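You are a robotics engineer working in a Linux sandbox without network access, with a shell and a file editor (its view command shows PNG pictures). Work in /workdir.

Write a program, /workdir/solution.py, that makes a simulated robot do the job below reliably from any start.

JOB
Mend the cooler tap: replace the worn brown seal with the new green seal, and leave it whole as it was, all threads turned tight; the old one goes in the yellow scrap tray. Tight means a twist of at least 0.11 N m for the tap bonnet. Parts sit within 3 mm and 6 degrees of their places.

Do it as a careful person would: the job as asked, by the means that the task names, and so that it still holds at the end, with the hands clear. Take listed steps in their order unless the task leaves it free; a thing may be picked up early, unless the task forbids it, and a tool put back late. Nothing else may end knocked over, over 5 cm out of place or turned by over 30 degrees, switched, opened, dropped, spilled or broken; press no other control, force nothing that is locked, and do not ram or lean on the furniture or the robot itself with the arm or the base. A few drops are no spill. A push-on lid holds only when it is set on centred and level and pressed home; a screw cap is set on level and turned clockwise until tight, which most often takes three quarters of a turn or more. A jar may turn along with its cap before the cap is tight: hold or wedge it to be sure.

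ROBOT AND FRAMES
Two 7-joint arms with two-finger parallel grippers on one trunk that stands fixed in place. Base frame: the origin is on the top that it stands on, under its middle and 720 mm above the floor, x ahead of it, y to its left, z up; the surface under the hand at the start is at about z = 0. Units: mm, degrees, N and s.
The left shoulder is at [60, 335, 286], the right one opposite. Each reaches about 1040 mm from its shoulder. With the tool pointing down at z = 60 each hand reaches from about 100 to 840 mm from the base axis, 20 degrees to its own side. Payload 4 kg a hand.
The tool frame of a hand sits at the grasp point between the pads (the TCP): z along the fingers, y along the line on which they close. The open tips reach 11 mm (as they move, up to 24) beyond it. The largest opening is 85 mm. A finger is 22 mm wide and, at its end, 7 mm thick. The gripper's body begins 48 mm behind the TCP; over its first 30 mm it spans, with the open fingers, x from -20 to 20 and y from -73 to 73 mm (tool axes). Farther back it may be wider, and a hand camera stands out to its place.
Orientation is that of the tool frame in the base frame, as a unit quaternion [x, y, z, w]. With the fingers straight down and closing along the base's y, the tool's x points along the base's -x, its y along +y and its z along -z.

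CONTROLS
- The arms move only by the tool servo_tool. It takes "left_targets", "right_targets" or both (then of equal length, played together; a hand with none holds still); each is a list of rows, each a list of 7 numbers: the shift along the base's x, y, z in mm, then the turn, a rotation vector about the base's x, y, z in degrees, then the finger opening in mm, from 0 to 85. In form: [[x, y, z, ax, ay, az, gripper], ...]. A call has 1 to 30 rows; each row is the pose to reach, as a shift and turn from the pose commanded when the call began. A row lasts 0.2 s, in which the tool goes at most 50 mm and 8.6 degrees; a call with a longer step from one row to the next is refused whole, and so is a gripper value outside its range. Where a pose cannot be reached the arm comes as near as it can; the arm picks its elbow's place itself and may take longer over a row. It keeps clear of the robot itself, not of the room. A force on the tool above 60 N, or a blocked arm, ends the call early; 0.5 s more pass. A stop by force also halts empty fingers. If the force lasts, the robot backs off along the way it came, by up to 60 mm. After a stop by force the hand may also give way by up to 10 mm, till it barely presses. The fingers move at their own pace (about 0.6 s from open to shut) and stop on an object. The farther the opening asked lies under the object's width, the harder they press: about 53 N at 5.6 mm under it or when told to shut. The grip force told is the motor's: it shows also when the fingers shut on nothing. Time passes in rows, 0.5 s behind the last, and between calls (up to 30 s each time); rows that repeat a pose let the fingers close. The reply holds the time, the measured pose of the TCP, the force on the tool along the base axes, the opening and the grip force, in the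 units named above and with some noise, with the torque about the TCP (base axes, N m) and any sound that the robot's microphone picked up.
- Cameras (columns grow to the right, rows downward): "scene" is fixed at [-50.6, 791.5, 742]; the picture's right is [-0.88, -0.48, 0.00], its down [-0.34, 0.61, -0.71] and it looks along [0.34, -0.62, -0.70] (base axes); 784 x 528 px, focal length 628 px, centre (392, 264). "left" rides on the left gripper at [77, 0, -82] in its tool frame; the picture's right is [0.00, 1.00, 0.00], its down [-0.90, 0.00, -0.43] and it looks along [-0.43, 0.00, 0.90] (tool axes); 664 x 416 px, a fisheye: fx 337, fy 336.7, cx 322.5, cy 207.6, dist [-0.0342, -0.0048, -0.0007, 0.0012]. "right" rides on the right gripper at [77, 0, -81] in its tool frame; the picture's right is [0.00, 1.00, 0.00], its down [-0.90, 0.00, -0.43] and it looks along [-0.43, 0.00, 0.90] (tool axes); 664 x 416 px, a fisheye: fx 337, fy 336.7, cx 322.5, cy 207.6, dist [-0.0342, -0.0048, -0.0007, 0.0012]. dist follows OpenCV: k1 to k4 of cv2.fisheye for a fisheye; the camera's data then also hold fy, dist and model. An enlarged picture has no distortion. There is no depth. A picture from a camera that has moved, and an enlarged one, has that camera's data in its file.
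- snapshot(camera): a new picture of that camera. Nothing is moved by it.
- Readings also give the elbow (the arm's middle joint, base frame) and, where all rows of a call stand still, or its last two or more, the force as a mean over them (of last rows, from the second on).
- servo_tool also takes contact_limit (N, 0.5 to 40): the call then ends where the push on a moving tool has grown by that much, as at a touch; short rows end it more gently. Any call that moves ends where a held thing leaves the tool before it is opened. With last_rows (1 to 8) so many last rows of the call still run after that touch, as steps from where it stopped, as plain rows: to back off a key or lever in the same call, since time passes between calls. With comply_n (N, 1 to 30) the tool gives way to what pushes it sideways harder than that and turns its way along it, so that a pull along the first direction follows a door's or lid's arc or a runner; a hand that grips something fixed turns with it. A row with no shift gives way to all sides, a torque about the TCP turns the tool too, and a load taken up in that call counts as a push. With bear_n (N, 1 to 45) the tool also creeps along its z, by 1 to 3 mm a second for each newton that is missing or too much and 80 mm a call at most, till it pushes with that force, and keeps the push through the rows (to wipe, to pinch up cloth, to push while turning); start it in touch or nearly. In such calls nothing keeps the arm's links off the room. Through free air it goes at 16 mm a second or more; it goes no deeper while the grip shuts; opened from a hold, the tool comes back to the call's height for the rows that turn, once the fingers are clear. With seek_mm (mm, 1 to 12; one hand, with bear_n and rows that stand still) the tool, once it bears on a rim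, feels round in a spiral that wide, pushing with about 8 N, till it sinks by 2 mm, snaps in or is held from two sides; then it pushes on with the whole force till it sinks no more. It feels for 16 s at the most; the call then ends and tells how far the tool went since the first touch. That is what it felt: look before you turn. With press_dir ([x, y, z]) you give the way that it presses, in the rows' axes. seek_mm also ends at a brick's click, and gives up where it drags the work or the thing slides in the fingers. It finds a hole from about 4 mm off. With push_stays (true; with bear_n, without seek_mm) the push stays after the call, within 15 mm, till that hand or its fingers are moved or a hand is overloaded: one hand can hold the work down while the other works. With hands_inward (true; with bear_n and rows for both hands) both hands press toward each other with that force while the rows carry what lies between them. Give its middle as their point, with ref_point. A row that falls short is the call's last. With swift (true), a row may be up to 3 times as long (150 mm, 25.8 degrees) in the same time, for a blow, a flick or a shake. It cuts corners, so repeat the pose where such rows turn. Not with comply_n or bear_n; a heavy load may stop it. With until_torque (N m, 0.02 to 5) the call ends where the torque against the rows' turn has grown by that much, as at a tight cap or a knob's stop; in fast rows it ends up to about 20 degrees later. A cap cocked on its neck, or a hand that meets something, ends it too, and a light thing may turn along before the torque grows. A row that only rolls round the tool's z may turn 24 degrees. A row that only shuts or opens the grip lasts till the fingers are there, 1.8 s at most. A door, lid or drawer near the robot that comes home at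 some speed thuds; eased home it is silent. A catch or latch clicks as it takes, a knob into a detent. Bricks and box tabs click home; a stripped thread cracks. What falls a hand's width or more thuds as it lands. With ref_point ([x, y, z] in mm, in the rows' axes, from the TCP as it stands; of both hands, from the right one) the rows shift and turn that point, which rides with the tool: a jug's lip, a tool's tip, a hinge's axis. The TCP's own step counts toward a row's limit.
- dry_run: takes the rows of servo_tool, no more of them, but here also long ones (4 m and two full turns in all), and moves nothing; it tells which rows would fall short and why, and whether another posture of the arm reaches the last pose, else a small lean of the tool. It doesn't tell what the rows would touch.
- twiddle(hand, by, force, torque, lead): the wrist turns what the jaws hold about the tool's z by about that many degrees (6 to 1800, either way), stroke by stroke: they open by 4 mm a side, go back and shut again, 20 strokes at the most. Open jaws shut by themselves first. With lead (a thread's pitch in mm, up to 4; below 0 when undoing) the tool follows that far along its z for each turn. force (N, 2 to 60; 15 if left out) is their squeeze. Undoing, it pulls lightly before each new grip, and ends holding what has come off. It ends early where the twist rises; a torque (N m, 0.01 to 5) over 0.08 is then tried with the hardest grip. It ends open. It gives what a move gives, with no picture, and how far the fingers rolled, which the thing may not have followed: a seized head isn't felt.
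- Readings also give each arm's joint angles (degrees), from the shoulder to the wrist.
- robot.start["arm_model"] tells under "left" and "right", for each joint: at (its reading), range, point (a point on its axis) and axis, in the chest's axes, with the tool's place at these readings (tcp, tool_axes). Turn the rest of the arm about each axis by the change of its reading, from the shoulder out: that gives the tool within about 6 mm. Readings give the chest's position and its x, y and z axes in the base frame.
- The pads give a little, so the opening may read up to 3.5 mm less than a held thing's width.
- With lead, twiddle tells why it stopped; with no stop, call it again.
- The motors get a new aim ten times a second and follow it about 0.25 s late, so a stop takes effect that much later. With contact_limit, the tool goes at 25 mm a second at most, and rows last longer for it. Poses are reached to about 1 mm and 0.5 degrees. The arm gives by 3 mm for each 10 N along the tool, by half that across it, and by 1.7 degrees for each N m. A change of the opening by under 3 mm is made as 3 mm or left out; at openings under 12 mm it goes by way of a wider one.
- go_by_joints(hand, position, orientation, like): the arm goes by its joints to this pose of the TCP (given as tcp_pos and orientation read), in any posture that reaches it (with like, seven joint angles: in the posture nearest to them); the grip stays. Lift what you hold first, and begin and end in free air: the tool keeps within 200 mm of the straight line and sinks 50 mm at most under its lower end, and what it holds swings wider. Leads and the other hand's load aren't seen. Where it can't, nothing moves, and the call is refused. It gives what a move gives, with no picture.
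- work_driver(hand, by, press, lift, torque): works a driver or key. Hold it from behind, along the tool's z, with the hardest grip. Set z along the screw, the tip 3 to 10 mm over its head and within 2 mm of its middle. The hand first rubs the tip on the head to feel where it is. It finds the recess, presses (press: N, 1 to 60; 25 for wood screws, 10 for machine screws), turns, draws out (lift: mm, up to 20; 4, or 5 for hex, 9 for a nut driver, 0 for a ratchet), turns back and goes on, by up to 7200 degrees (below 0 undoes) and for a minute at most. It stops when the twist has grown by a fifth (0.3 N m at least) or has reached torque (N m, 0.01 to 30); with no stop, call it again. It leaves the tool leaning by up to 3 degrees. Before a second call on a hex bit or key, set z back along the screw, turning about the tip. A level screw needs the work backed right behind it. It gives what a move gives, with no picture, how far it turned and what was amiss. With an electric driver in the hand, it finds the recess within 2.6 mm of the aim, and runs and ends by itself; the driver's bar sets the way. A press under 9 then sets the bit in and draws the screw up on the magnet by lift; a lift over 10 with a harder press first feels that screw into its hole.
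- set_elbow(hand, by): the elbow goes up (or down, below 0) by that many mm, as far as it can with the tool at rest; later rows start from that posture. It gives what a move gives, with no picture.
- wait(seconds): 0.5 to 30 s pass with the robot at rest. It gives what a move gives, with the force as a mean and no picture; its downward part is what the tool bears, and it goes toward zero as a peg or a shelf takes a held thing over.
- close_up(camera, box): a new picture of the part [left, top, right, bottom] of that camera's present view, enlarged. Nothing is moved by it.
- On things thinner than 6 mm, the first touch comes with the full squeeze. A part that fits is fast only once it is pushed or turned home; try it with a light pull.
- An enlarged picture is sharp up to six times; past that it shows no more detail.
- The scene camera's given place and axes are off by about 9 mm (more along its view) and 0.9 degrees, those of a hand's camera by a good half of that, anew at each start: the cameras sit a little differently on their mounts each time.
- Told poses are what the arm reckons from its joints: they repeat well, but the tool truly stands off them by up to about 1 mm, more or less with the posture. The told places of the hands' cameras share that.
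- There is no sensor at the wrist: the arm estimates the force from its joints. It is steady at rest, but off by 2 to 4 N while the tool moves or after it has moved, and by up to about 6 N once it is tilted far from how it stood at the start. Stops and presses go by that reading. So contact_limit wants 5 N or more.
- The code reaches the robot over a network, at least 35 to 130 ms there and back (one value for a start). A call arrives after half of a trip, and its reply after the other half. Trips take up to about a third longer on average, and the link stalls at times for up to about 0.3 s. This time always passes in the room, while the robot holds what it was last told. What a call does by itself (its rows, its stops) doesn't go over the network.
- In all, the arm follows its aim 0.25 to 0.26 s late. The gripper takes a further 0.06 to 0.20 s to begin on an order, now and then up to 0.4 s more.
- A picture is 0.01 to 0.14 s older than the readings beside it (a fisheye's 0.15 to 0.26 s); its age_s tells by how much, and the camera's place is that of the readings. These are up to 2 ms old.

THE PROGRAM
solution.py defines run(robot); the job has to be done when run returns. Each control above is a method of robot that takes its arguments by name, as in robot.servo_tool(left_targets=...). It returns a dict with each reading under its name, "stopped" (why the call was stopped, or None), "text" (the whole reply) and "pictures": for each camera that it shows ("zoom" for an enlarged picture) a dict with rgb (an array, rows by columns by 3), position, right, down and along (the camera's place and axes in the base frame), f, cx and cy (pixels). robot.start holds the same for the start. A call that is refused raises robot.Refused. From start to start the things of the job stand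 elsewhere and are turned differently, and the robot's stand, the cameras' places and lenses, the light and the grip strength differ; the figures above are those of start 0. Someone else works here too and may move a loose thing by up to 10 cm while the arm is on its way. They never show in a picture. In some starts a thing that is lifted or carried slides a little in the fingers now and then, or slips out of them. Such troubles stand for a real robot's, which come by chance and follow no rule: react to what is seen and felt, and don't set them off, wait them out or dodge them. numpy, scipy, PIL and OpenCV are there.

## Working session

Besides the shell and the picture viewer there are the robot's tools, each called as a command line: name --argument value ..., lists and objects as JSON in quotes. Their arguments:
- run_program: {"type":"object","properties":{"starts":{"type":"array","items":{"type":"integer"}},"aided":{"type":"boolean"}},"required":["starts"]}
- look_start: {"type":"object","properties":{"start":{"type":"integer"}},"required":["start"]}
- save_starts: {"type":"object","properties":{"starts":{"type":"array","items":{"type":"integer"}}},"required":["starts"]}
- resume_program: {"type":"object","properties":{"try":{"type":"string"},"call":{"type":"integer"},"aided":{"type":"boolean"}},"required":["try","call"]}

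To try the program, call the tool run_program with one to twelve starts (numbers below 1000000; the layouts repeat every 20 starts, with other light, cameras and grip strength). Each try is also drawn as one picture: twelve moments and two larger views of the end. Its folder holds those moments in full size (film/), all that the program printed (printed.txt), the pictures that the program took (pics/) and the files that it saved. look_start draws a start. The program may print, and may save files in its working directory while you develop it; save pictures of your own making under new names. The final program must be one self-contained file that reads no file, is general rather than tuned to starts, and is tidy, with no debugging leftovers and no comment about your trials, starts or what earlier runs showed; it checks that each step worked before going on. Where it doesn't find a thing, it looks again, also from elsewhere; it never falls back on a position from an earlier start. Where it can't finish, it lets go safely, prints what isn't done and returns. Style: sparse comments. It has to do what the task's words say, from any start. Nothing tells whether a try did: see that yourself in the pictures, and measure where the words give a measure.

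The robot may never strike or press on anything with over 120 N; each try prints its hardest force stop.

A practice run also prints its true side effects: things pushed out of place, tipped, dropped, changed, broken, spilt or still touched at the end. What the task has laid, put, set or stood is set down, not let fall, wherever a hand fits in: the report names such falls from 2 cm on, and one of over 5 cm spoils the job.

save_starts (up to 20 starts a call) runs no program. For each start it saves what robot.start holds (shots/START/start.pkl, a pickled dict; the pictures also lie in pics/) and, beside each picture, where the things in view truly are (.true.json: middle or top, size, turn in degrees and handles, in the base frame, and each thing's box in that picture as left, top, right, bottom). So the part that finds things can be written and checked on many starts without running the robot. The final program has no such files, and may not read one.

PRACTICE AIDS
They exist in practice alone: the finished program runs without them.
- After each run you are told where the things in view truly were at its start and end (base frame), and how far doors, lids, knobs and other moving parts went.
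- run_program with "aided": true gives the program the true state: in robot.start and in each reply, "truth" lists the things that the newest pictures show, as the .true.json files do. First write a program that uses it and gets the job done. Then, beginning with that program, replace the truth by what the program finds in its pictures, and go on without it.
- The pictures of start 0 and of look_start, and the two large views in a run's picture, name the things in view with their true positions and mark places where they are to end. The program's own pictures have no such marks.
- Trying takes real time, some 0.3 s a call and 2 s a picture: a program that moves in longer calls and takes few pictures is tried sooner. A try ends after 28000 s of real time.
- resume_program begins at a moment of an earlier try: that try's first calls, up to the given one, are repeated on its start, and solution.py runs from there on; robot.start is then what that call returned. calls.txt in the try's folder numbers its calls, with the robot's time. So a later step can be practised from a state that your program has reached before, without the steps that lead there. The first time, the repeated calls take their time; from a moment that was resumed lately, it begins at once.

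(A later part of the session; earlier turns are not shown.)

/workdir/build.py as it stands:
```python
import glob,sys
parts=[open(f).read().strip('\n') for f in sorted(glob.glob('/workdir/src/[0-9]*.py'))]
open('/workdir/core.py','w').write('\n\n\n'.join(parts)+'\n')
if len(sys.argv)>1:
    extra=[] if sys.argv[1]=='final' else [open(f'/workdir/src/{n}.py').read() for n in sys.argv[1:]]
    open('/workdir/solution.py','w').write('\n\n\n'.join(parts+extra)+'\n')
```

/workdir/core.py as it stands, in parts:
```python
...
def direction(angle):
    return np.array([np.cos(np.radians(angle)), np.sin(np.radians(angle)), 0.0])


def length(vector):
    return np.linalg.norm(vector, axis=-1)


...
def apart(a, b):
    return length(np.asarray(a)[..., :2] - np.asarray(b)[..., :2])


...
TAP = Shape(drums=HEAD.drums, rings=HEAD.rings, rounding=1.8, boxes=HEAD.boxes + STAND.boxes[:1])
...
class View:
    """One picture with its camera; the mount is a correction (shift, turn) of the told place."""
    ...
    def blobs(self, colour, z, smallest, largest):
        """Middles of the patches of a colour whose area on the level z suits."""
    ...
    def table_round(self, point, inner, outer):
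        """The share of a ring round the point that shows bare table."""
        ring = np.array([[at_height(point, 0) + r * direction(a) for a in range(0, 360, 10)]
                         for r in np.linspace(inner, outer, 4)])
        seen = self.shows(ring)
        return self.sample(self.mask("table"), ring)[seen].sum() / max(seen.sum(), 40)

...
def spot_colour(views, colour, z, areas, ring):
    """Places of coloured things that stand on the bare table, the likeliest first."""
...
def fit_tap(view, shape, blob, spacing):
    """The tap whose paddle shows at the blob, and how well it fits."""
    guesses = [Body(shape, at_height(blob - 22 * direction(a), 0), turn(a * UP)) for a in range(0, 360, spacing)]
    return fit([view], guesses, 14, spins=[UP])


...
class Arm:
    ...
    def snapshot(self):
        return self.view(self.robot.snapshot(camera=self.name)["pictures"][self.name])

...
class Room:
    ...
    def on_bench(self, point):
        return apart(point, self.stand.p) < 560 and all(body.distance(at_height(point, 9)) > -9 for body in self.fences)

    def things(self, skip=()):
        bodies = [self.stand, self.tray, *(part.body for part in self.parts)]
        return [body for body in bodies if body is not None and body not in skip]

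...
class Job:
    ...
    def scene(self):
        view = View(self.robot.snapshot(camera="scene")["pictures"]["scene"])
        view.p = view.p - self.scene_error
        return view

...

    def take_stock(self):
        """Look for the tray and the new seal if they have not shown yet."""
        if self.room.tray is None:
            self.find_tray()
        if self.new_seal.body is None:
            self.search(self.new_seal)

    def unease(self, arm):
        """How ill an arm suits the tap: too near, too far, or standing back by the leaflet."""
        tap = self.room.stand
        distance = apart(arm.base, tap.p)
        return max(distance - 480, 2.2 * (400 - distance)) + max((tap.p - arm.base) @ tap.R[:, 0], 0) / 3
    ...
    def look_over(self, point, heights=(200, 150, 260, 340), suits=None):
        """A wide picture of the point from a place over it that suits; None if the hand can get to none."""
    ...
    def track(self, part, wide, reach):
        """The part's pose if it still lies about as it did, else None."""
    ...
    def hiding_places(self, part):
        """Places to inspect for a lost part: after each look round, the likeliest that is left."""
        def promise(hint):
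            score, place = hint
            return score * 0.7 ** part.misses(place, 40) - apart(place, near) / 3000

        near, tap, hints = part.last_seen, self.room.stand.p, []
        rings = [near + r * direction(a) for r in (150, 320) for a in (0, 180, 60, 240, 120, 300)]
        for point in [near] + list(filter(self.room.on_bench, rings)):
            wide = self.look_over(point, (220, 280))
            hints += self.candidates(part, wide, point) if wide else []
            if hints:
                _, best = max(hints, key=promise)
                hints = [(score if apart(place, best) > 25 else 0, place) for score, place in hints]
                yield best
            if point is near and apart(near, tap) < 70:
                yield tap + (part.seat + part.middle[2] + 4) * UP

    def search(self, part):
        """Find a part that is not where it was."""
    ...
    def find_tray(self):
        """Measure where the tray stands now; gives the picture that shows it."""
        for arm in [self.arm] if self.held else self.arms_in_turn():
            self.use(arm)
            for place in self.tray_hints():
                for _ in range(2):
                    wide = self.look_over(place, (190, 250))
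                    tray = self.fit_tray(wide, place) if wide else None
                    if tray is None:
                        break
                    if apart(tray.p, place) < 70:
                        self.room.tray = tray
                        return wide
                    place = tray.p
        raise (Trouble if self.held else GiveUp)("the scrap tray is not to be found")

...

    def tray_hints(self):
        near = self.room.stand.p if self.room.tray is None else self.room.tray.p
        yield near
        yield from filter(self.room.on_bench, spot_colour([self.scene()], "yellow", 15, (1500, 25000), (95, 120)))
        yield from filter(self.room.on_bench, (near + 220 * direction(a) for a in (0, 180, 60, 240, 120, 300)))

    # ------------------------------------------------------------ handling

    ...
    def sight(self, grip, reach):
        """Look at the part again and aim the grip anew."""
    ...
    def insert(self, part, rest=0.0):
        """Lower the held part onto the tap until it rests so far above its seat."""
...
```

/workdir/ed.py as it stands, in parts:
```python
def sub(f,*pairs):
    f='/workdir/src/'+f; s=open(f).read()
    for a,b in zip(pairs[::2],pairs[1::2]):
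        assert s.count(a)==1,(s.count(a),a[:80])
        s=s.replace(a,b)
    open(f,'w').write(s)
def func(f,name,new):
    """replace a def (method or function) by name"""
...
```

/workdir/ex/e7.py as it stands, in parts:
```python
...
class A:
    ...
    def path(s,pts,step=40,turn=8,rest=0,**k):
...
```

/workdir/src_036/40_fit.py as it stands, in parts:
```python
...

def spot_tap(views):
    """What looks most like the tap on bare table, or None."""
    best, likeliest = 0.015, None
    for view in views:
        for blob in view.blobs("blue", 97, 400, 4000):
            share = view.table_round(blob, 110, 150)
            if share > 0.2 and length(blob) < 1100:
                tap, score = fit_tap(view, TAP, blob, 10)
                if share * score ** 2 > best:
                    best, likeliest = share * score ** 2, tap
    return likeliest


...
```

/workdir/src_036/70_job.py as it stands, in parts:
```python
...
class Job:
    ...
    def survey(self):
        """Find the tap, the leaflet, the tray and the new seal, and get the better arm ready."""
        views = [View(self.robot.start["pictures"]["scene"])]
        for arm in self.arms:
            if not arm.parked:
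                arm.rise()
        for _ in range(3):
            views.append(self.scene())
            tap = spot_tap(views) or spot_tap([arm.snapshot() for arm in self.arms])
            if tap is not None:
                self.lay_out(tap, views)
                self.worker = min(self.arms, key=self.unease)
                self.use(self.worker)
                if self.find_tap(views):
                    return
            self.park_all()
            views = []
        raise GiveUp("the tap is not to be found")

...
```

View /workdir/m0.png

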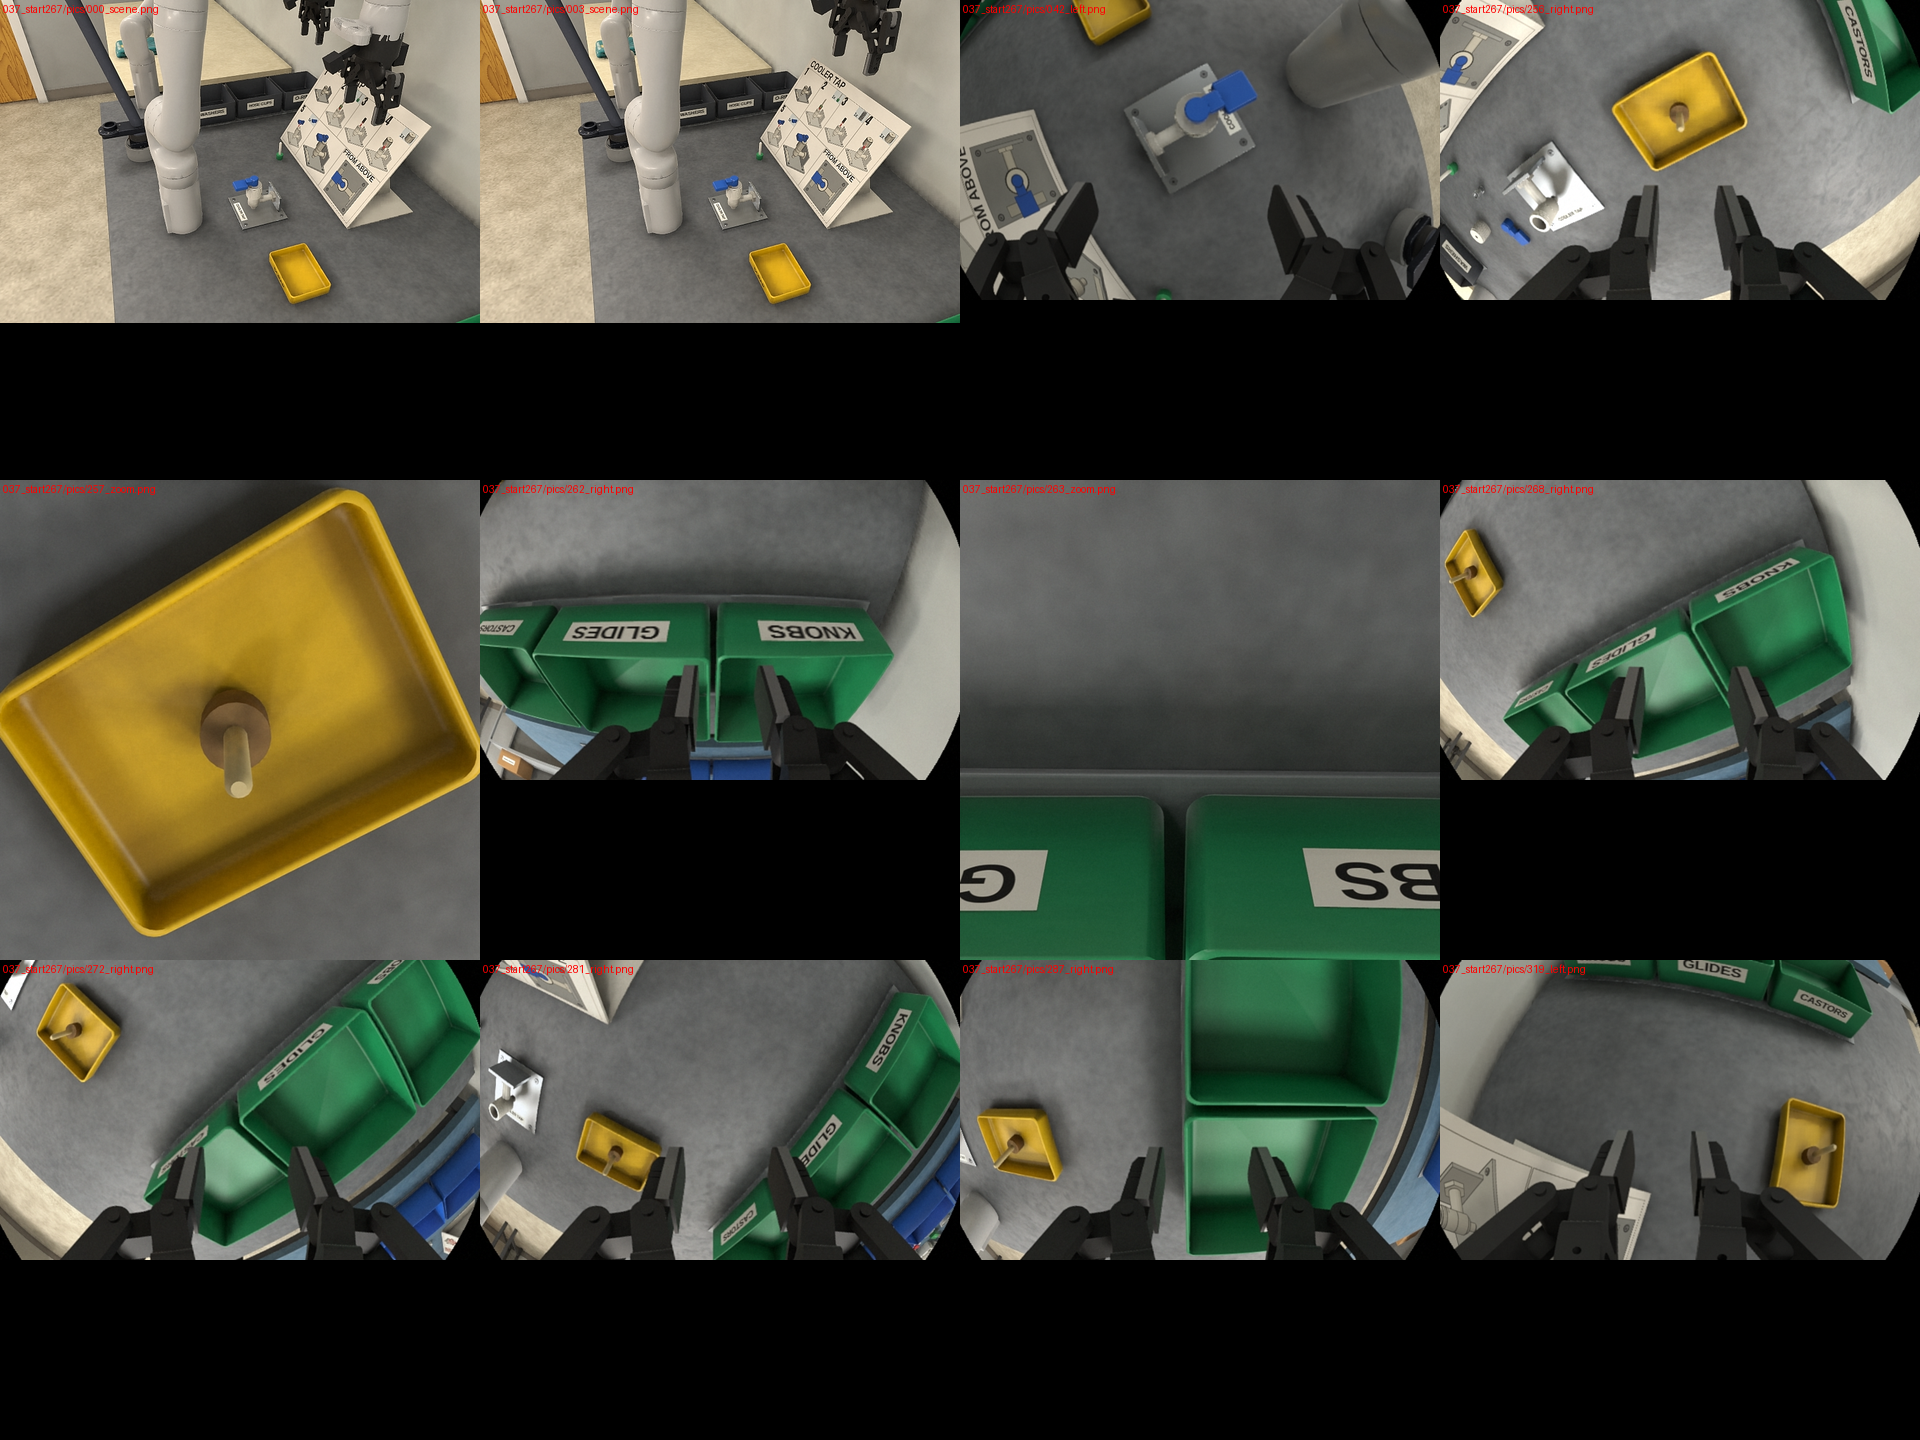

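```bash
cd /workdir && cat > /tmp/e1.py <<'E'
from ed import *
sub('30_view.py',
'''        """The share of a ring round the point that shows bare table."""''',
'''        """The share of a ring round the point that shows bare table; less if much of it is out of sight."""''',
'max(seen.sum(), 40)','max(seen.sum(), 0.75 * seen.size)')
func('70_job.py','take_stock','''
    def take_stock(self):
        """See the tray and the new seal from close by before anything is taken apart."""
        seal = self.new_seal
        self.find_tray()
        if seal.body is not None:
            wide = self.look_over(seal.centre)
            seal.body = self.track(seal, wide, 25) if wide else None
        if seal.body is None:
            self.search(seal)
''')
func('70_job.py','tray_hints','''
    def tray_hints(self):
        near, *others = self.room.lookouts((self.room.tray or self.room.stand).p, [220])
        yield near
        yield from filter(self.room.on_bench, spot_colour([self.scene()], "yellow", 15, (1500, 25000), (95, 120)))
        yield from others
''')
sub('70_job.py',
'''        rings = [near + r * direction(a) for r in (150, 320) for a in (0, 180, 60, 240, 120, 300)]
        for point in [near] + list(filter(self.room.on_bench, rings)):
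''','''        for point in self.room.lookouts(near, [150, 320]):
''')
sub('60_room.py',
'''    def things(self, skip=()):''','''    def lookouts(self, near, radii):
        """Places to search over: the point, rings round it, then the rest of the bench round the tap."""
        points = [near]
        for middle, r, a in itertools.product((near, self.stand.p), [0, *radii], (0, 180, 60, 240, 120, 300)):
            point = middle + r * direction(a)
            if self.on_bench(point) and apart(points, point).min() > 100:
                points.append(point)
        return points

    def things(self, skip=()):''')
E
PYTHONPATH=. python3 /tmp/e1.py && python3 build.py && cat > ex/t11.py <<'E'
"""scene-camera first look on all saved shots and final runs: tap, tray, seal hints against the truth"""
import sys,json,glob,time,os,pickle; sys.path.insert(0,'/workdir')
from core import *
from PIL import Image
np.set_printoptions(suppress=True,precision=0,linewidth=220)
def load(f):
    j=json.load(open(f[:-4]+'.json')); j['rgb']=np.array(Image.open(f).convert('RGB')); return View(j)
L={}
for n in range(1000,1139):
    for f in glob.glob(f'/workdir/shots/{n}/pics/*.true.json'):
        d=json.load(open(f)); d=d if isinstance(d,list) else d.get('things',d)
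        for t in d:
            if 'centre' in t: L.setdefault(n%20,{})[t['name']]=t
L[10].setdefault('yellow scrap tray',dict(centre=[183,-132,13]))
cases=[(int(d.split('/')[-1]),glob.glob(d+'/pics/*scene.png')[:1]) for d in sorted(glob.glob('/workdir/shots/*'))]
cases+=[(int(d.split('start')[-1]),sorted(glob.glob(d+'/pics/00*_scene.png'))[:2]) for d in sorted(glob.glob('/workdir/runs/03[3-9]_*'))]
for n,fs in cases[int(sys.argv[1])::2]:
    if not fs: continue
    T=L[n%20]; views=[load(f) for f in fs]; tap=np.array(T['tap bonnet']['centre'])
    c=[]
    for view in views:
        for blob in view.blobs("blue",97,400,4000):
            share=view.table_round(blob,110,150)
            if share>0.2 and length(blob)<1100:
                b,s=fit_tap(view,TAP,blob,10); c.append((share*s*s,apart(b.p,tap)<70))
    good=max([s for s,ok in c if ok],default=0); bad=max([s for s,ok in c if not ok],default=0)
    out=f'{n} tap {good:.3f} false {bad:.3f}'+(' TAP!!' if good<max(0.02,2*bad) else '')
    for name,looks in (('yellow scrap tray',("yellow",15,(2500,20000),(95,120))),('new green seal',("green",10,(120,1200),(30,50)))):
        p=[q for q in spot_colour(views,*looks) if apart(q,tap)<560]
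        out+=f' | {name[:6]} '+('none' if not p else 'ok' if apart(p[0],T[name]['centre'])<70 else f'FALSE {p[0]}')
    print(out,flush=True)
E
(python3 ex/t11.py 0 > /tmp/a0.txt 2>&1 & python3 ex/t11.py 1 > /tmp/a1.txt 2>&1; wait); cat /tmp/a0.txt /tmp/a1.txt | wc -l; cat /tmp/a0.txt /tmp/a1.txt | grep -E "!!|FALSE|none|Error" | sort -n; cat /tmp/a?.txt | sort -k3 -n | head -8;  cat /tmp/a?.txt | sort -k5 -n | tail -5
```

```text
217
34 tap 0.152 false 0.008 | yellow ok | new gr none
227 tap 0.135 false 0.012 | yellow none | new gr ok
227 tap 0.136 false 0.012 | yellow none | new gr ok
228 tap 0.150 false 0.021 | yellow ok | new gr none
1008 tap 0.080 false 0.006 | yellow none | new gr none
1019 tap 0.202 false 0.010 | yellow ok | new gr none
1047 tap 0.131 false 0.015 | yellow none | new gr ok
1059 tap 0.185 false 0.013 | yellow ok | new gr none
1084 tap 0.103 false 0.008 | yellow none | new gr ok
1100 tap 0.095 false 0.007 | yellow none | new gr ok
1040 tap 0.022 false 0.006 | yellow ok | new gr ok
1034 tap 0.037 false 0.010 | yellow ok | new gr ok
1064 tap 0.046 false 0.000 | yellow ok | new gr ok
1108 tap 0.049 false 0.012 | yellow ok | new gr ok
234 tap 0.060 false 0.008 | yellow ok | new gr ok
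1104 tap 0.062 false 0.005 | yellow ok | new gr ok
1080 tap 0.063 false 0.007 | yellow ok | new gr ok
1120 tap 0.070 false 0.000 | yellow ok | new gr ok
1029 tap 0.178 false 0.050 | yellow ok | new gr ok
1102 tap 0.255 false 0.050 | yellow ok | new gr ok
1001 tap 0.190 false 0.053 | yellow ok | new gr ok
239 tap 0.224 false 0.054 | yellow ok | new gr ok
1101 tap 0.185 false 0.060 | yellow ok | new gr ok
```

```bash
cd /workdir && cat > /tmp/e1.py <<'E'
from ed import *
func('40_fit.py','spot_tap','''
def spot_tap(views, tried):
    """What looks most like the tap on bare table, or None; places that were tried in vain count for less."""
    best, likeliest = 0.015, None
    for view in views:
        for blob in view.blobs("blue", 97, 400, 4000):
            share = view.table_round(blob, 110, 150)
            if share > 0.2 and length(blob) < 1100:
                tap, score = fit_tap(view, TAP, blob, 10)
                merit = share * score ** 2 * 0.3 ** sum(apart(tap.p, place) < 60 for place in tried)
                if merit > best:
                    best, likeliest = merit, tap
    return likeliest
''')
sub('70_job.py',
'''        views = [View(self.robot.start["pictures"]["scene"])]
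''','''        views, tried = [View(self.robot.start["pictures"]["scene"])], []
''',
'''            tap = spot_tap(views) or spot_tap([arm.snapshot() for arm in self.arms])
            if tap is not None:
''','''            tap = spot_tap(views, tried) or spot_tap([arm.snapshot() for arm in self.arms], tried)
            if tap is not None:
                tried.append(tap.p)
''')
E
PYTHONPATH=. python3 /tmp/e1.py && python3 build.py final && sed -n 60,120p ex/sim.py && (timeout 560 python3 ex/sim.py 2>&1 | tail -24 | cut -c1-200)
```

```text
    def lower(s,pose,beyond): s.arm.go(pose); return 0
    def close_on(s,grip):
        pose,part=grip.pose,grip.part
        s.arm.go(pose); s.robot.width=grip.width; s.arm.grip(0); s.true.pop(part,None); s.moves.append(('pick',part.name,s.arm.name,pose.p.round(),round(s.arm.roll(pose)),round(pose.tilt)))
    def let_go(s,body,on_tap=False):
        part=s.held.part
        if not on_tap: body=max(part.resting(body.world(part.middle),s.room.floor(body.p)),key=lambda b:np.trace(b.R.T@body.R) if part.shape is PADDLE else b.R[:,2]@body.R[:,2])
        s.moves.append(('put',body.p.round(),round(body.R[2,2],1),round(s.arm.pose.tilt))); super().let_go(body,on_tap); s.true[part]=body
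    def measure_axis(s,*a,**k): return True
    def on_axis(s,part): return s.seated(part)
    def unscrew(s):
        s.strokes(); s.arm.opening=60; pose=s.over_tap(s.bonnet); g=Grip(s.bonnet,s.bonnet.body,pose,38.5); s.close_on(g); s.hold(g,pose); s.arm.go(pose.at(150))
    def screw_on(s): s.install(s.bonnet)
    def press_paddle(s): s.install(s.paddle)
    def attempt(s,step): return step()
def nominal(n):
    j=Sim(n); t=time.time(); out=io.StringIO()
    with contextlib.redirect_stdout(out):
        try: j.run()
        except Trouble as e: print('Stopped TROUBLE',e)
    return n,j.worker.name,[l for l in out.getvalue().split('\n') if l.startswith('Stopped')],j.moves,round(time.time()-t)
if __name__=='__main__':
    from multiprocessing import Pool
    for n,w,stop,moves,t in Pool(2).imap(nominal,[int(a) for a in sys.argv[1:]] or range(20)):
        print(n,w,stop or 'ok',f'{t}s',len(moves),[(m[1][:2].astype(int).tolist(),m[3]) for m in moves if m[0]=='put' and m[1][2]<30][:9],[m[2][0]+str(m[-1]) for m in moves if m[0]=='pick' and (m[-1] or m[2]!=w)][:6])
0 right ok 15s 18 [([400, 20], 0), ([140, 160], 0), ([380, -40], 0), ([258, 80], 0), ([460, -20], 30)] ['r30']
1 right ok 17s 18 [([300, 140], 0), ([280, 260], 0), ([340, -100], 0), ([340, -200], 0), ([208, -220], -15)] ['r-15']
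2 right ok 16s 16 [([360, -200], 0), ([480, -180], 0), ([200, -80], 0), ([570, -42], 0)] []
3 right ok 16s 16 [([360, -200], 0), ([480, -180], 0), ([200, -80], 0), ([570, -42], 0)] []
4 right ok 18s 18 [([140, 158], 0), ([400, 20], 0), ([440, -40], 0), ([258, 80], 0), ([140, 40], -30)] ['r-30']
5 right ok 19s 18 [([160, 158], 0), ([460, 40], 0), ([160, 40], 0), ([308, 80], 0), ([420, 160], 15)] ['r15']
6 right ok 20s 18 [([160, 158], 0), ([180, 60], 0), ([420, -40], 0), ([308, 80], 0), ([440, 40], 15)] ['r15']
7 left ok 18s 18 [([240, -200], 0), ([260, -140], 0), ([140, -160], 0), ([340, -240], 0), ([258, -570], 0)] ['r0']
8 right ok 17s 18 [([180, 138], 0), ([460, 0], 0), ([180, 20], 0), ([308, 80], 0), ([220, -60], -30)] ['r-30']
9 left ok 19s 18 [([300, 140], 0), ([340, 240], 0), ([340, -100], 0), ([208, -220], 0), ([340, 40], -15)] ['l-15']
10 left ok 12s 16 [([240, -338], 0), ([260, 100], 0), ([300, -40], 0), ([183, -132], 0)] []
11 right ok 16s 16 [([360, -200], 0), ([480, -180], 0), ([600, -180], 0), ([570, -42], 0)] []
12 right ok 16s 16 [([480, -180], 0), ([360, -280], 0), ([200, -60], 0), ([570, -42], 0)] []
13 right ok 17s 16 [([360, -200], 0), ([480, -180], 0), ([200, 60], 0), ([570, -42], 0)] []
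14 right ok 16s 18 [([140, 158], 0), ([140, 20], 0), ([360, -20], 0), ([258, 80], 0), ([180, -40], -30)] ['r-30']
15 right ok 14s 16 [([160, 98], 0), ([180, 0], 0), ([300, -40], 0), ([308, 80], 0)] []
16 right ok 17s 16 [([480, -180], 0), ([200, -60], 0), ([220, 80], 0), ([570, -42], 0)] []
17 left ok 19s 18 [([300, 140], 0), ([360, 240], 0), ([480, 280], 0), ([208, -220], 0), ([340, 40], -15)] ['l-15']
18 right ok 17s 16 [([360, -200], 0), ([480, -180], 0), ([600, -180], 0), ([570, -42], 0)] []
19 right ok 17s 18 [([160, 158], 0), ([180, 60], 0), ([420, 200], 0), ([308, 80], 0), ([200, 200], 30)] ['r30']
```

```bash
cd /workdir && python3 build.py final && awk 'length>120' solution.py | wc -l && cp -r src src_038 && cp solution.py final_038.py
```

```text
0
```

run_program --starts '[267,258,259,260,261,262,263,264,265,266,287,307]'

```text
start 267: the program ran to its end; ended at 686 s after 407 calls; force stops 0; side effects: none; picture: runs/038_start267/film.png
truly, at the start (base frame, mm): new green seal middle [391.0, -167.0, 31.0], turned -125.0 degrees; tap bonnet middle [238.0, -350.0, 69.0], turned -90.0 degrees; blue tap paddle middle [217.0, -350.0, 97.0], turned -90.0 degrees; yellow scrap tray inside top [258.0, -570.0, 4.0], turned -90.0 degrees; cooler tap leaflet middle [529.0, -280.0, 133.0], turned -91.0 degrees; thing middle [606.0, 172.0, 43.0], turned -180.0 degrees; thing middle [428.0, 171.0, 42.0], turned 180.0 degrees; yellow scrap tray middle [258.0, -570.0, 13.0], turned -90.0 degrees
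truly, at the end (base frame, mm): tap bonnet middle [238.0, -350.0, 69.0], turned -8.0 degrees; blue tap paddle middle [217.0, -350.0, 97.0], turned -89.0 degrees; worn brown seal middle [259.0, -569.0, 35.0], turned -166.0 degrees; yellow scrap tray inside top [258.0, -570.0, 4.0], turned -90.0 degrees; thing middle [428.0, 171.0, 42.0], turned 180.0 degrees
done: find the tap
done: find the tray and the new seal
done: pull the paddle
done: unscrew the bonnet
done: take the spring out
done: scrap the worn seal
done: put the new seal in
done: put the spring in
the bonnet withstands 0.88 N m
done: screw the bonnet tight
done: press the paddle on

start 258: the program ran to its end; ended at 551 s after 333 calls; force stops 0; side effects: none; picture: runs/038_start258/film.png
truly, at the start (base frame, mm): new green seal middle [223.0, -22.0, 31.0], turned -98.0 degrees; tap bonnet middle [350.0, -62.0, 69.0], turned 0.0 degrees; blue tap paddle middle [350.0, -83.0, 97.0], turned 0.0 degrees; yellow scrap tray inside top [570.0, -42.0, 4.0], turned 0.0 degrees; cooler tap leaflet middle [415.0, 197.0, 133.0], turned 15.0 degrees; yellow scrap tray middle [570.0, -42.0, 13.0], turned 0.0 degrees
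truly, at the end (base frame, mm): new green seal middle [350.0, -62.0, 71.0], turned -97.0 degrees; tap bonnet middle [350.0, -62.0, 69.0], turned 98.0 degrees; blue tap paddle middle [350.0, -83.0, 97.0], turned 1.0 degrees; worn brown seal middle [570.0, -41.0, 35.0], turned -15.0 degrees; yellow scrap tray inside top [570.0, -42.0, 4.0], turned 0.0 degrees
done: find the tap
done: find the tray and the new seal
done: pull the paddle
done: unscrew the bonnet
done: take the spring out
done: scrap the worn seal
done: put the new seal in
done: put the spring in
the bonnet withstands 0.56 N m
done: screw the bonnet tight
done: press the paddle on

start 259: the program ran to its end; ended at 823 s after 506 calls; force stops 0; side effects: none; picture: runs/038_start259/film.png
truly, at the start (base frame, mm): new green seal middle [343.0, 461.0, 31.0], turned -41.0 degrees; tap bonnet middle [288.0, 300.0, 69.0], turned -90.0 degrees; blue tap paddle middle [267.0, 300.0, 97.0], turned -90.0 degrees; yellow scrap tray inside top [308.0, 80.0, 4.0], turned -90.0 degrees; cooler tap leaflet middle [596.0, 259.0, 133.0], turned -92.0 degrees; yellow scrap tray middle [308.0, 80.0, 13.0], turned -90.0 degrees; thing middle [478.0, 821.0, 42.0], turned 180.0 degrees
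truly, at the end (base frame, mm): new green seal middle [289.0, 300.0, 71.0], turned -136.0 degrees; tap bonnet middle [288.0, 300.0, 69.0], turned 1.0 degrees; blue tap paddle middle [267.0, 300.0, 97.0], turned -89.0 degrees; worn brown seal middle [308.0, 80.0, 35.0], turned -98.0 degrees; yellow scrap tray inside top [308.0, 80.0, 4.0], turned -90.0 degrees; yellow scrap tray middle [308.0, 80.0, 13.0], turned -90.0 degrees
done: find the tap
done: find the tray and the new seal
a part slipped out of the fingers; trying again
done: pull the paddle
done: unscrew the bonnet
done: take the spring out
done: scrap the worn seal
done: put the new seal in
done: put the spring in
the bonnet withstands 1.07 N m
done: screw the bonnet tight
done: press the paddle on

start 260: the program ran to its end; ended at 1084 s after 665 calls; force stops 0; side effects: none; picture: runs/038_start260/film.png
truly, at the start (base frame, mm): new green seal middle [195.0, 512.0, 31.0], turned -97.0 degrees; tap bonnet middle [238.0, 300.0, 69.0], turned -90.0 degrees; blue tap paddle middle [217.0, 300.0, 97.0], turned -90.0 degrees; yellow scrap tray inside top [258.0, 80.0, 4.0], turned -90.0 degrees; cooler tap leaflet middle [434.0, 402.0, 133.0], turned -84.0 degrees; yellow scrap tray middle [258.0, 80.0, 13.0], turned -90.0 degrees; thing middle [429.0, -221.0, 43.0], turned 180.0 degrees; thing middle [605.0, -219.0, 44.0], turned 180.0 degrees; thing middle [428.0, 821.0, 42.0], turned 180.0 degrees
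truly, at the end (base frame, mm): new green seal middle [238.0, 300.0, 71.0], turned -143.0 degrees; tap bonnet middle [238.0, 300.0, 69.0], turned 24.0 degrees; blue tap paddle middle [217.0, 300.0, 97.0], turned -90.0 degrees; worn brown seal middle [257.0, 80.0, 35.0], turned -105.0 degrees; yellow scrap tray inside top [258.0, 80.0, 4.0], turned -90.0 degrees; yellow scrap tray middle [258.0, 80.0, 13.0], turned -90.0 degrees
done: find the tap
done: find the tray and the new seal
done: pull the paddle
done: unscrew the bonnet
done: take the spring out
done: scrap the worn seal
done: put the new seal in
done: put the spring in
the bonnet withstands 0.43 N m
done: screw the bonnet tight
a part slipped out of the fingers; trying again
the paddle points the wrong way; trying again
done: press the paddle on

start 261: the program ran to its end; ended at 615 s after 393 calls; force stops 0; side effects: none; picture: runs/038_start261/film.png
truly, at the start (base frame, mm): new green seal middle [199.0, 183.0, 31.0], turned 133.0 degrees; tap bonnet middle [188.0, 0.0, 69.0], turned -90.0 degrees; blue tap paddle middle [167.0, 0.0, 97.0], turned -90.0 degrees; yellow scrap tray inside top [208.0, -220.0, 4.0], turned -90.0 degrees; cooler tap leaflet middle [532.0, -87.0, 133.0], turned -89.0 degrees; yellow scrap tray middle [208.0, -220.0, 13.0], turned -90.0 degrees; thing middle [379.0, -521.0, 43.0], turned 180.0 degrees; thing middle [378.0, 521.0, 42.0], turned 180.0 degrees
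truly, at the end (base frame, mm): tap bonnet middle [188.0, 0.0, 69.0], turned -24.0 degrees; blue tap paddle middle [167.0, 0.0, 97.0], turned -89.0 degrees; worn brown seal middle [209.0, -221.0, 35.0], turned -87.0 degrees; yellow scrap tray inside top [208.0, -220.0, 4.0], turned -90.0 degrees; cooler tap leaflet middle [532.0, -87.0, 133.0], turned -89.0 degrees
done: find the tap
done: find the tray and the new seal
done: pull the paddle
done: unscrew the bonnet
done: take the spring out
done: scrap the worn seal
done: put the new seal in
done: put the spring in
the bonnet withstands 0.42 N m
done: screw the bonnet tight
done: press the paddle on

start 262: the program ran to its end; ended at 549 s after 325 calls; force stops 0; side effects: none; picture: runs/038_start262/film.png
truly, at the start (base frame, mm): new green seal middle [444.0, -33.0, 31.0], turned -104.0 degrees; tap bonnet middle [350.0, -62.0, 69.0], turned 0.0 degrees; blue tap paddle middle [350.0, -83.0, 97.0], turned 0.0 degrees; yellow scrap tray inside top [570.0, -42.0, 4.0], turned 0.0 degrees; cooler tap leaflet middle [401.0, 229.0, 133.0], turned 16.0 degrees; yellow scrap tray middle [570.0, -42.0, 13.0], turned 0.0 degrees
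truly, at the end (base frame, mm): new green seal middle [350.0, -62.0, 71.0], turned -84.0 degrees; tap bonnet middle [350.0, -62.0, 69.0], turned 107.0 degrees; blue tap paddle middle [349.0, -83.0, 97.0], turned -1.0 degrees; worn brown seal middle [571.0, -42.0, 35.0], turned -16.0 degrees; yellow scrap tray inside top [570.0, -42.0, 4.0], turned 0.0 degrees
done: find the tap
done: find the tray and the new seal
done: pull the paddle
done: unscrew the bonnet
done: take the spring out
done: scrap the worn seal
done: put the new seal in
done: put the spring in
the bonnet withstands 0.55 N m
done: screw the bonnet tight
done: press the paddle on

start 263: the program ran to its end; ended at 727 s after 449 calls; force stops 0; side effects: none; picture: runs/038_start263/film.png
truly, at the start (base frame, mm): new green seal middle [175.0, 21.0, 31.0], turned 116.0 degrees; tap bonnet middle [350.0, -62.0, 69.0], turned 0.0 degrees; blue tap paddle middle [350.0, -83.0, 97.0], turned 0.0 degrees; yellow scrap tray inside top [570.0, -42.0, 4.0], turned 0.0 degrees; cooler tap leaflet middle [433.0, 213.0, 133.0], turned -15.0 degrees; yellow scrap tray middle [570.0, -42.0, 13.0], turned 0.0 degrees
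truly, at the end (base frame, mm): new green seal middle [350.0, -62.0, 71.0], turned 84.0 degrees; tap bonnet middle [350.0, -62.0, 69.0], turned 89.0 degrees; blue tap paddle middle [350.0, -83.0, 97.0], turned -1.0 degrees; worn brown seal middle [571.0, -40.0, 35.0], turned -15.0 degrees; yellow scrap tray inside top [570.0, -42.0, 4.0], turned 0.0 degrees
done: find the tap
done: find the tray and the new seal
done: pull the paddle
done: unscrew the bonnet
done: take the spring out
done: scrap the worn seal
done: put the new seal in
a part slipped out of the fingers; trying again
done: put the spring in
the bonnet withstands 0.48 N m
done: screw the bonnet tight
done: press the paddle on

start 264: the program ran to its end; ended at 616 s after 379 calls; force stops 0; side effects: none; picture: runs/038_start264/film.png
truly, at the start (base frame, mm): new green seal middle [162.0, 453.0, 31.0], turned 162.0 degrees; tap bonnet middle [238.0, 300.0, 69.0], turned -90.0 degrees; blue tap paddle middle [217.0, 300.0, 97.0], turned -90.0 degrees; yellow scrap tray inside top [258.0, 80.0, 4.0], turned -90.0 degrees; cooler tap leaflet middle [436.0, 397.0, 133.0], turned -94.0 degrees; yellow scrap tray middle [258.0, 80.0, 13.0], turned -90.0 degrees; thing middle [428.0, 821.0, 42.0], turned 180.0 degrees; thing middle [606.0, 822.0, 43.0], turned 180.0 degrees; thing middle [429.0, -221.0, 43.0], turned 180.0 degrees; thing middle [605.0, -219.0, 44.0], turned 180.0 degrees
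truly, at the end (base frame, mm): new green seal middle [238.0, 300.0, 71.0], turned 119.0 degrees; tap bonnet middle [238.0, 300.0, 69.0], turned 20.0 degrees; blue tap paddle middle [217.0, 300.0, 97.0], turned -90.0 degrees; worn brown seal middle [257.0, 81.0, 35.0], turned -91.0 degrees; yellow scrap tray inside top [258.0, 80.0, 4.0], turned -90.0 degrees; yellow scrap tray middle [258.0, 80.0, 13.0], turned -90.0 degrees; thing middle [429.0, -221.0, 43.0], turned 180.0 degrees
done: find the tap
done: find the tray and the new seal
done: pull the paddle
done: unscrew the bonnet
done: take the spring out
done: scrap the worn seal
done: put the new seal in
done: put the spring in
the bonnet withstands 0.30 N m
done: screw the bonnet tight
done: press the paddle on

start 265: the program ran to its end; ended at 632 s after 381 calls; force stops 0; side effects: none; picture: runs/038_start265/film.png
truly, at the start (base frame, mm): new green seal middle [206.0, 414.0, 31.0], turned 152.0 degrees; tap bonnet middle [288.0, 300.0, 69.0], turned -90.0 degrees; blue tap paddle middle [267.0, 300.0, 97.0], turned -90.0 degrees; yellow scrap tray inside top [308.0, 80.0, 4.0], turned -90.0 degrees; yellow scrap tray middle [308.0, 80.0, 13.0], turned -90.0 degrees; cooler tap leaflet middle [526.0, 396.0, 133.0], turned -72.0 degrees; thing middle [479.0, -221.0, 43.0], turned 180.0 degrees; thing middle [655.0, -219.0, 44.0], turned 180.0 degrees
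truly, at the end (base frame, mm): new green seal middle [288.0, 300.0, 71.0], turned 61.0 degrees; tap bonnet middle [288.0, 300.0, 69.0], turned 1.0 degrees; blue tap paddle middle [267.0, 301.0, 97.0], turned -92.0 degrees; worn brown seal middle [306.0, 80.0, 35.0], turned -104.0 degrees; yellow scrap tray inside top [308.0, 80.0, 4.0], turned -90.0 degrees; yellow scrap tray middle [308.0, 80.0, 13.0], turned -90.0 degrees
done: find the tap
done: find the tray and the new seal
done: pull the paddle
done: unscrew the bonnet
done: take the spring out
done: scrap the worn seal
done: put the new seal in
done: put the spring in
the bonnet withstands 0.78 N m
done: screw the bonnet tight
done: press the paddle on

start 266: the program ran to its end; ended at 621 s after 376 calls; force stops 0; side effects: none; picture: runs/038_start266/film.png
truly, at the start (base frame, mm): new green seal middle [406.0, 329.0, 31.0], turned 110.0 degrees; tap bonnet middle [288.0, 300.0, 69.0], turned -90.0 degrees; blue tap paddle middle [267.0, 300.0, 97.0], turned -90.0 degrees; yellow scrap tray inside top [308.0, 80.0, 4.0], turned -90.0 degrees; yellow scrap tray middle [308.0, 80.0, 13.0], turned -90.0 degrees; cooler tap leaflet middle [567.0, 337.0, 133.0], turned -93.0 degrees; thing middle [479.0, -221.0, 43.0], turned 180.0 degrees; thing middle [655.0, -219.0, 44.0], turned 180.0 degrees; thing middle [478.0, 821.0, 42.0], turned 180.0 degrees
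truly, at the end (base frame, mm): new green seal middle [288.0, 299.0, 71.0], turned -144.0 degrees; tap bonnet middle [288.0, 300.0, 69.0], turned -30.0 degrees; blue tap paddle middle [267.0, 300.0, 97.0], turned -91.0 degrees; worn brown seal middle [308.0, 80.0, 35.0], turned -104.0 degrees; yellow scrap tray inside top [308.0, 80.0, 4.0], turned -90.0 degrees; yellow scrap tray middle [308.0, 80.0, 13.0], turned -90.0 degrees
done: find the tap
done: find the tray and the new seal
done: pull the paddle
done: unscrew the bonnet
done: take the spring out
done: scrap the worn seal
done: put the new seal in
done: put the spring in
the bonnet withstands 0.41 N m
done: screw the bonnet tight
done: press the paddle on

start 287: the program ran to its end; ended at 1084 s after 635 calls; force stops 0; side effects: none; picture: runs/038_start287/film.png
truly, at the start (base frame, mm): new green seal middle [391.0, -167.0, 31.0], turned -125.0 degrees; tap bonnet middle [238.0, -350.0, 69.0], turned -90.0 degrees; blue tap paddle middle [217.0, -350.0, 97.0], turned -90.0 degrees; yellow scrap tray inside top [258.0, -570.0, 4.0], turned -90.0 degrees; yellow scrap tray middle [258.0, -570.0, 13.0], turned -90.0 degrees; cooler tap leaflet middle [529.0, -280.0, 133.0], turned -91.0 degrees; thing middle [429.0, -871.0, 43.0], turned 180.0 degrees; thing middle [428.0, 171.0, 42.0], turned 180.0 degrees; thing middle [605.0, -869.0, 44.0], turned 180.0 degrees; thing middle [606.0, 172.0, 43.0], turned 180.0 degrees
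truly, at the end (base frame, mm): tap bonnet middle [238.0, -350.0, 69.0], turned -7.0 degrees; blue tap paddle middle [217.0, -351.0, 97.0], turned -89.0 degrees; worn brown seal middle [258.0, -572.0, 35.0], turned 154.0 degrees; yellow scrap tray inside top [258.0, -570.0, 4.0], turned -90.0 degrees; thing middle [428.0, 171.0, 42.0], turned 180.0 degrees
done: find the tap
done: find the tray and the new seal
a part slipped out of the fingers; trying again
done: pull the paddle
done: unscrew the bonnet
done: take the spring out
done: scrap the worn seal
done: put the new seal in
done: put the spring in
the bonnet withstands 0.38 N m
done: screw the bonnet tight
a part slipped out of the fingers; trying again
done: press the paddle on

start 307: the program ran to its end; ended at 681 s after 416 calls; force stops 0; side effects: none; picture: runs/038_start307/film.png
truly, at the start (base frame, mm): new green seal middle [391.0, -167.0, 31.0], turned -125.0 degrees; tap bonnet middle [238.0, -350.0, 69.0], turned -90.0 degrees; blue tap paddle middle [217.0, -350.0, 97.0], turned -90.0 degrees; yellow scrap tray inside top [258.0, -570.0, 4.0], turned -90.0 degrees; cooler tap leaflet middle [529.0, -280.0, 133.0], turned -91.0 degrees; thing middle [428.0, 171.0, 42.0], turned 180.0 degrees; yellow scrap tray middle [258.0, -570.0, 13.0], turned -90.0 degrees; thing middle [606.0, 172.0, 43.0], turned -180.0 degrees
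truly, at the end (base frame, mm): tap bonnet middle [238.0, -350.0, 69.0], turned 32.0 degrees; blue tap paddle middle [217.0, -350.0, 97.0], turned -91.0 degrees; worn brown seal middle [258.0, -572.0, 35.0], turned -168.0 degrees; yellow scrap tray inside top [258.0, -570.0, 4.0], turned -90.0 degrees; thing middle [428.0, 171.0, 42.0], turned 180.0 degrees
done: find the tap
done: find the tray and the new seal
done: pull the paddle
the left arm was stopped: stopped in row 6 (left hand): the arm was blocked; the commanded pose is now the measured one; trying again
the left arm was stopped: stopped in row 8 (left hand): the arm was blocked; the commanded pose is now the measured one; trying again
the left arm was stopped: stopped in row 7 (left hand): the arm was blocked; the commanded pose is now the measured one; trying again
the left arm was stopped: stopped in row 8 (left hand): the arm was blocked; the commanded pose is now the measured one; trying again
done: unscrew the bonnet
done: take the spring out
done: scrap the worn seal
done: put the new seal in
done: put the spring in
the bonnet withstands 0.57 N m
done: screw the bonnet tight
done: press the paddle on
```

```bash
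cd /workdir; d=runs/038_start307; ls $d $d/film; ls $d/pics/*.png | xargs -n1 basename | tr '\n' ' '; echo; sed -n 55,175p $d/calls.txt | cut -c1-60 | paste - - - -
```

```text
runs/038_start307:
calls.txt
film
film.png
pics
printed.txt
solution.py

runs/038_start307/film:
00_0s.png
01_33s.png
02_58s.png
03_93s.png
04_121s.png
05_162s.png
06_209s.png
07_262s.png
08_326s.png
09_447s.png
10_559s.png
11_681s.png
000_left.png 000_right.png 000_scene.png 003_scene.png 012_left.png 017_left.png 021_left.png 026_left.png 031_left.png 035_left.png 040_left.png 041_zoom.png 048_left.png 053_left.png 054_zoom.png 062_left.png 063_zoom.png 078_left.png 092_left.png 093_zoom.png 142_left.png 143_zoom.png 157_left.png 169_left.png 170_zoom.png 181_left.png 190_left.png 191_zoom.png 200_left.png 204_left.png 213_left.png 224_right.png 228_right.png 232_right.png 237_right.png 241_right.png 245_right.png 250_right.png 251_zoom.png 254_right.png 255_zoom.png 266_right.png 276_right.png 277_zoom.png 288_left.png 289_zoom.png 293_left.png 294_zoom.png 315_left.png 316_zoom.png 320_left.png 321_zoom.png 324_left.png 325_zoom.png 346_left.png 347_zoom.png 351_left.png 352_zoom.png 355_left.png 356_zoom.png 419_left.png 420_zoom.png 424_left.png 425_zoom.png 429_left.png 430_zoom.png 458_left.png 459_zoom.png 
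55 82.4 s servo_tool	56 83.5 s servo_tool	57 84.7 s servo_tool	58 87.2 s servo_tool
59 88.4 s servo_tool	60 90.5 s servo_tool	61 92.6 s servo_tool	62 93.6 s dry_run
63 95.6 s servo_tool	64 96.4 s servo_tool	65 96.5 s snapshot	66 98.0 s servo_tool
67 101.5 s servo_tool	68 102.6 s servo_tool	69 105.1 s servo_tool	70 105.2 s dry_run
71 108.8 s servo_tool	72 109.9 s servo_tool	73 111.1 s servo_tool	74 112.3 s servo_tool
75 113.0 s servo_tool	76 113.1 s snapshot	77 113.2 s close_up	78 114.5 s servo_tool
79 115.6 s servo_tool	80 116.8 s servo_tool	81 121.0 s servo_tool	82 124.7 s servo_tool
83 126.4 s servo_tool	84 131.1 s servo_tool	85 132.2 s servo_tool	86 136.8 s servo_tool
87 137.9 s servo_tool	88 139.6 s servo_tool	89 144.1 s servo_tool	90 145.1 s servo_tool
91 149.6 s servo_tool	92 150.8 s servo_tool	93 151.9 s servo_tool	94 156.4 s servo_tool
95 157.4 s servo_tool	96 161.9 s servo_tool	97 163.1 s servo_tool	98 164.2 s servo_tool
99 168.7 s servo_tool	100 169.9 s servo_tool	101 172.1 s servo_tool	102 174.8 s servo_tool
103 177.7 s servo_tool	104 179.0 s servo_tool	105 181.0 s set_elbow	106 181.1 s dry_run
107 183.6 s servo_tool	108 186.2 s wait	109 188.1 s servo_tool	110 190.2 s servo_tool
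111 191.8 s set_elbow	112 191.8 s dry_run	113 195.8 s servo_tool	114 197.0 s servo_tool
115 198.1 s servo_tool	116 199.3 s servo_tool	117 200.0 s servo_tool	118 200.1 s snapshot
119 200.2 s close_up	120 201.6 s servo_tool	121 205.7 s servo_tool	122 209.1 s servo_tool
123 210.8 s servo_tool	124 215.5 s servo_tool	125 216.7 s servo_tool	126 218.4 s servo_tool
127 221.5 s set_elbow	128 221.8 s dry_run	129 224.8 s servo_tool	130 225.6 s servo_tool
131 225.7 s snapshot	132 227.2 s servo_tool	133 230.5 s servo_tool	134 231.5 s servo_tool
135 233.7 s servo_tool	136 233.7 s dry_run	137 238.3 s servo_tool	138 239.5 s servo_tool
139 240.6 s servo_tool	140 241.8 s servo_tool	141 242.6 s servo_tool	142 242.6 s snapshot
143 242.7 s close_up	144 242.9 s dry_run	145 244.1 s servo_tool	146 247.4 s servo_tool
147 248.6 s servo_tool	148 249.9 s servo_tool	149 251.7 s servo_tool	150 253.1 s dry_run
151 256.0 s servo_tool	152 256.7 s servo_tool	153 256.8 s snapshot	154 258.4 s servo_tool
155 261.5 s servo_tool	156 262.7 s servo_tool	157 264.8 s servo_tool	158 264.9 s dry_run
159 267.9 s servo_tool	160 268.6 s servo_tool	161 268.7 s snapshot	162 268.8 s close_up
163 272.3 s servo_tool	164 273.4 s servo_tool	165 274.8 s servo_tool	166 276.4 s servo_tool
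167 276.5 s dry_run	168 279.2 s servo_tool	169 280.0 s servo_tool	170 280.1 s snapshot
171 282.9 s dry_run	172 285.5 s servo_tool	173 286.2 s servo_tool	174 286.3 s snapshot
175 287.7 s servo_tool			
```

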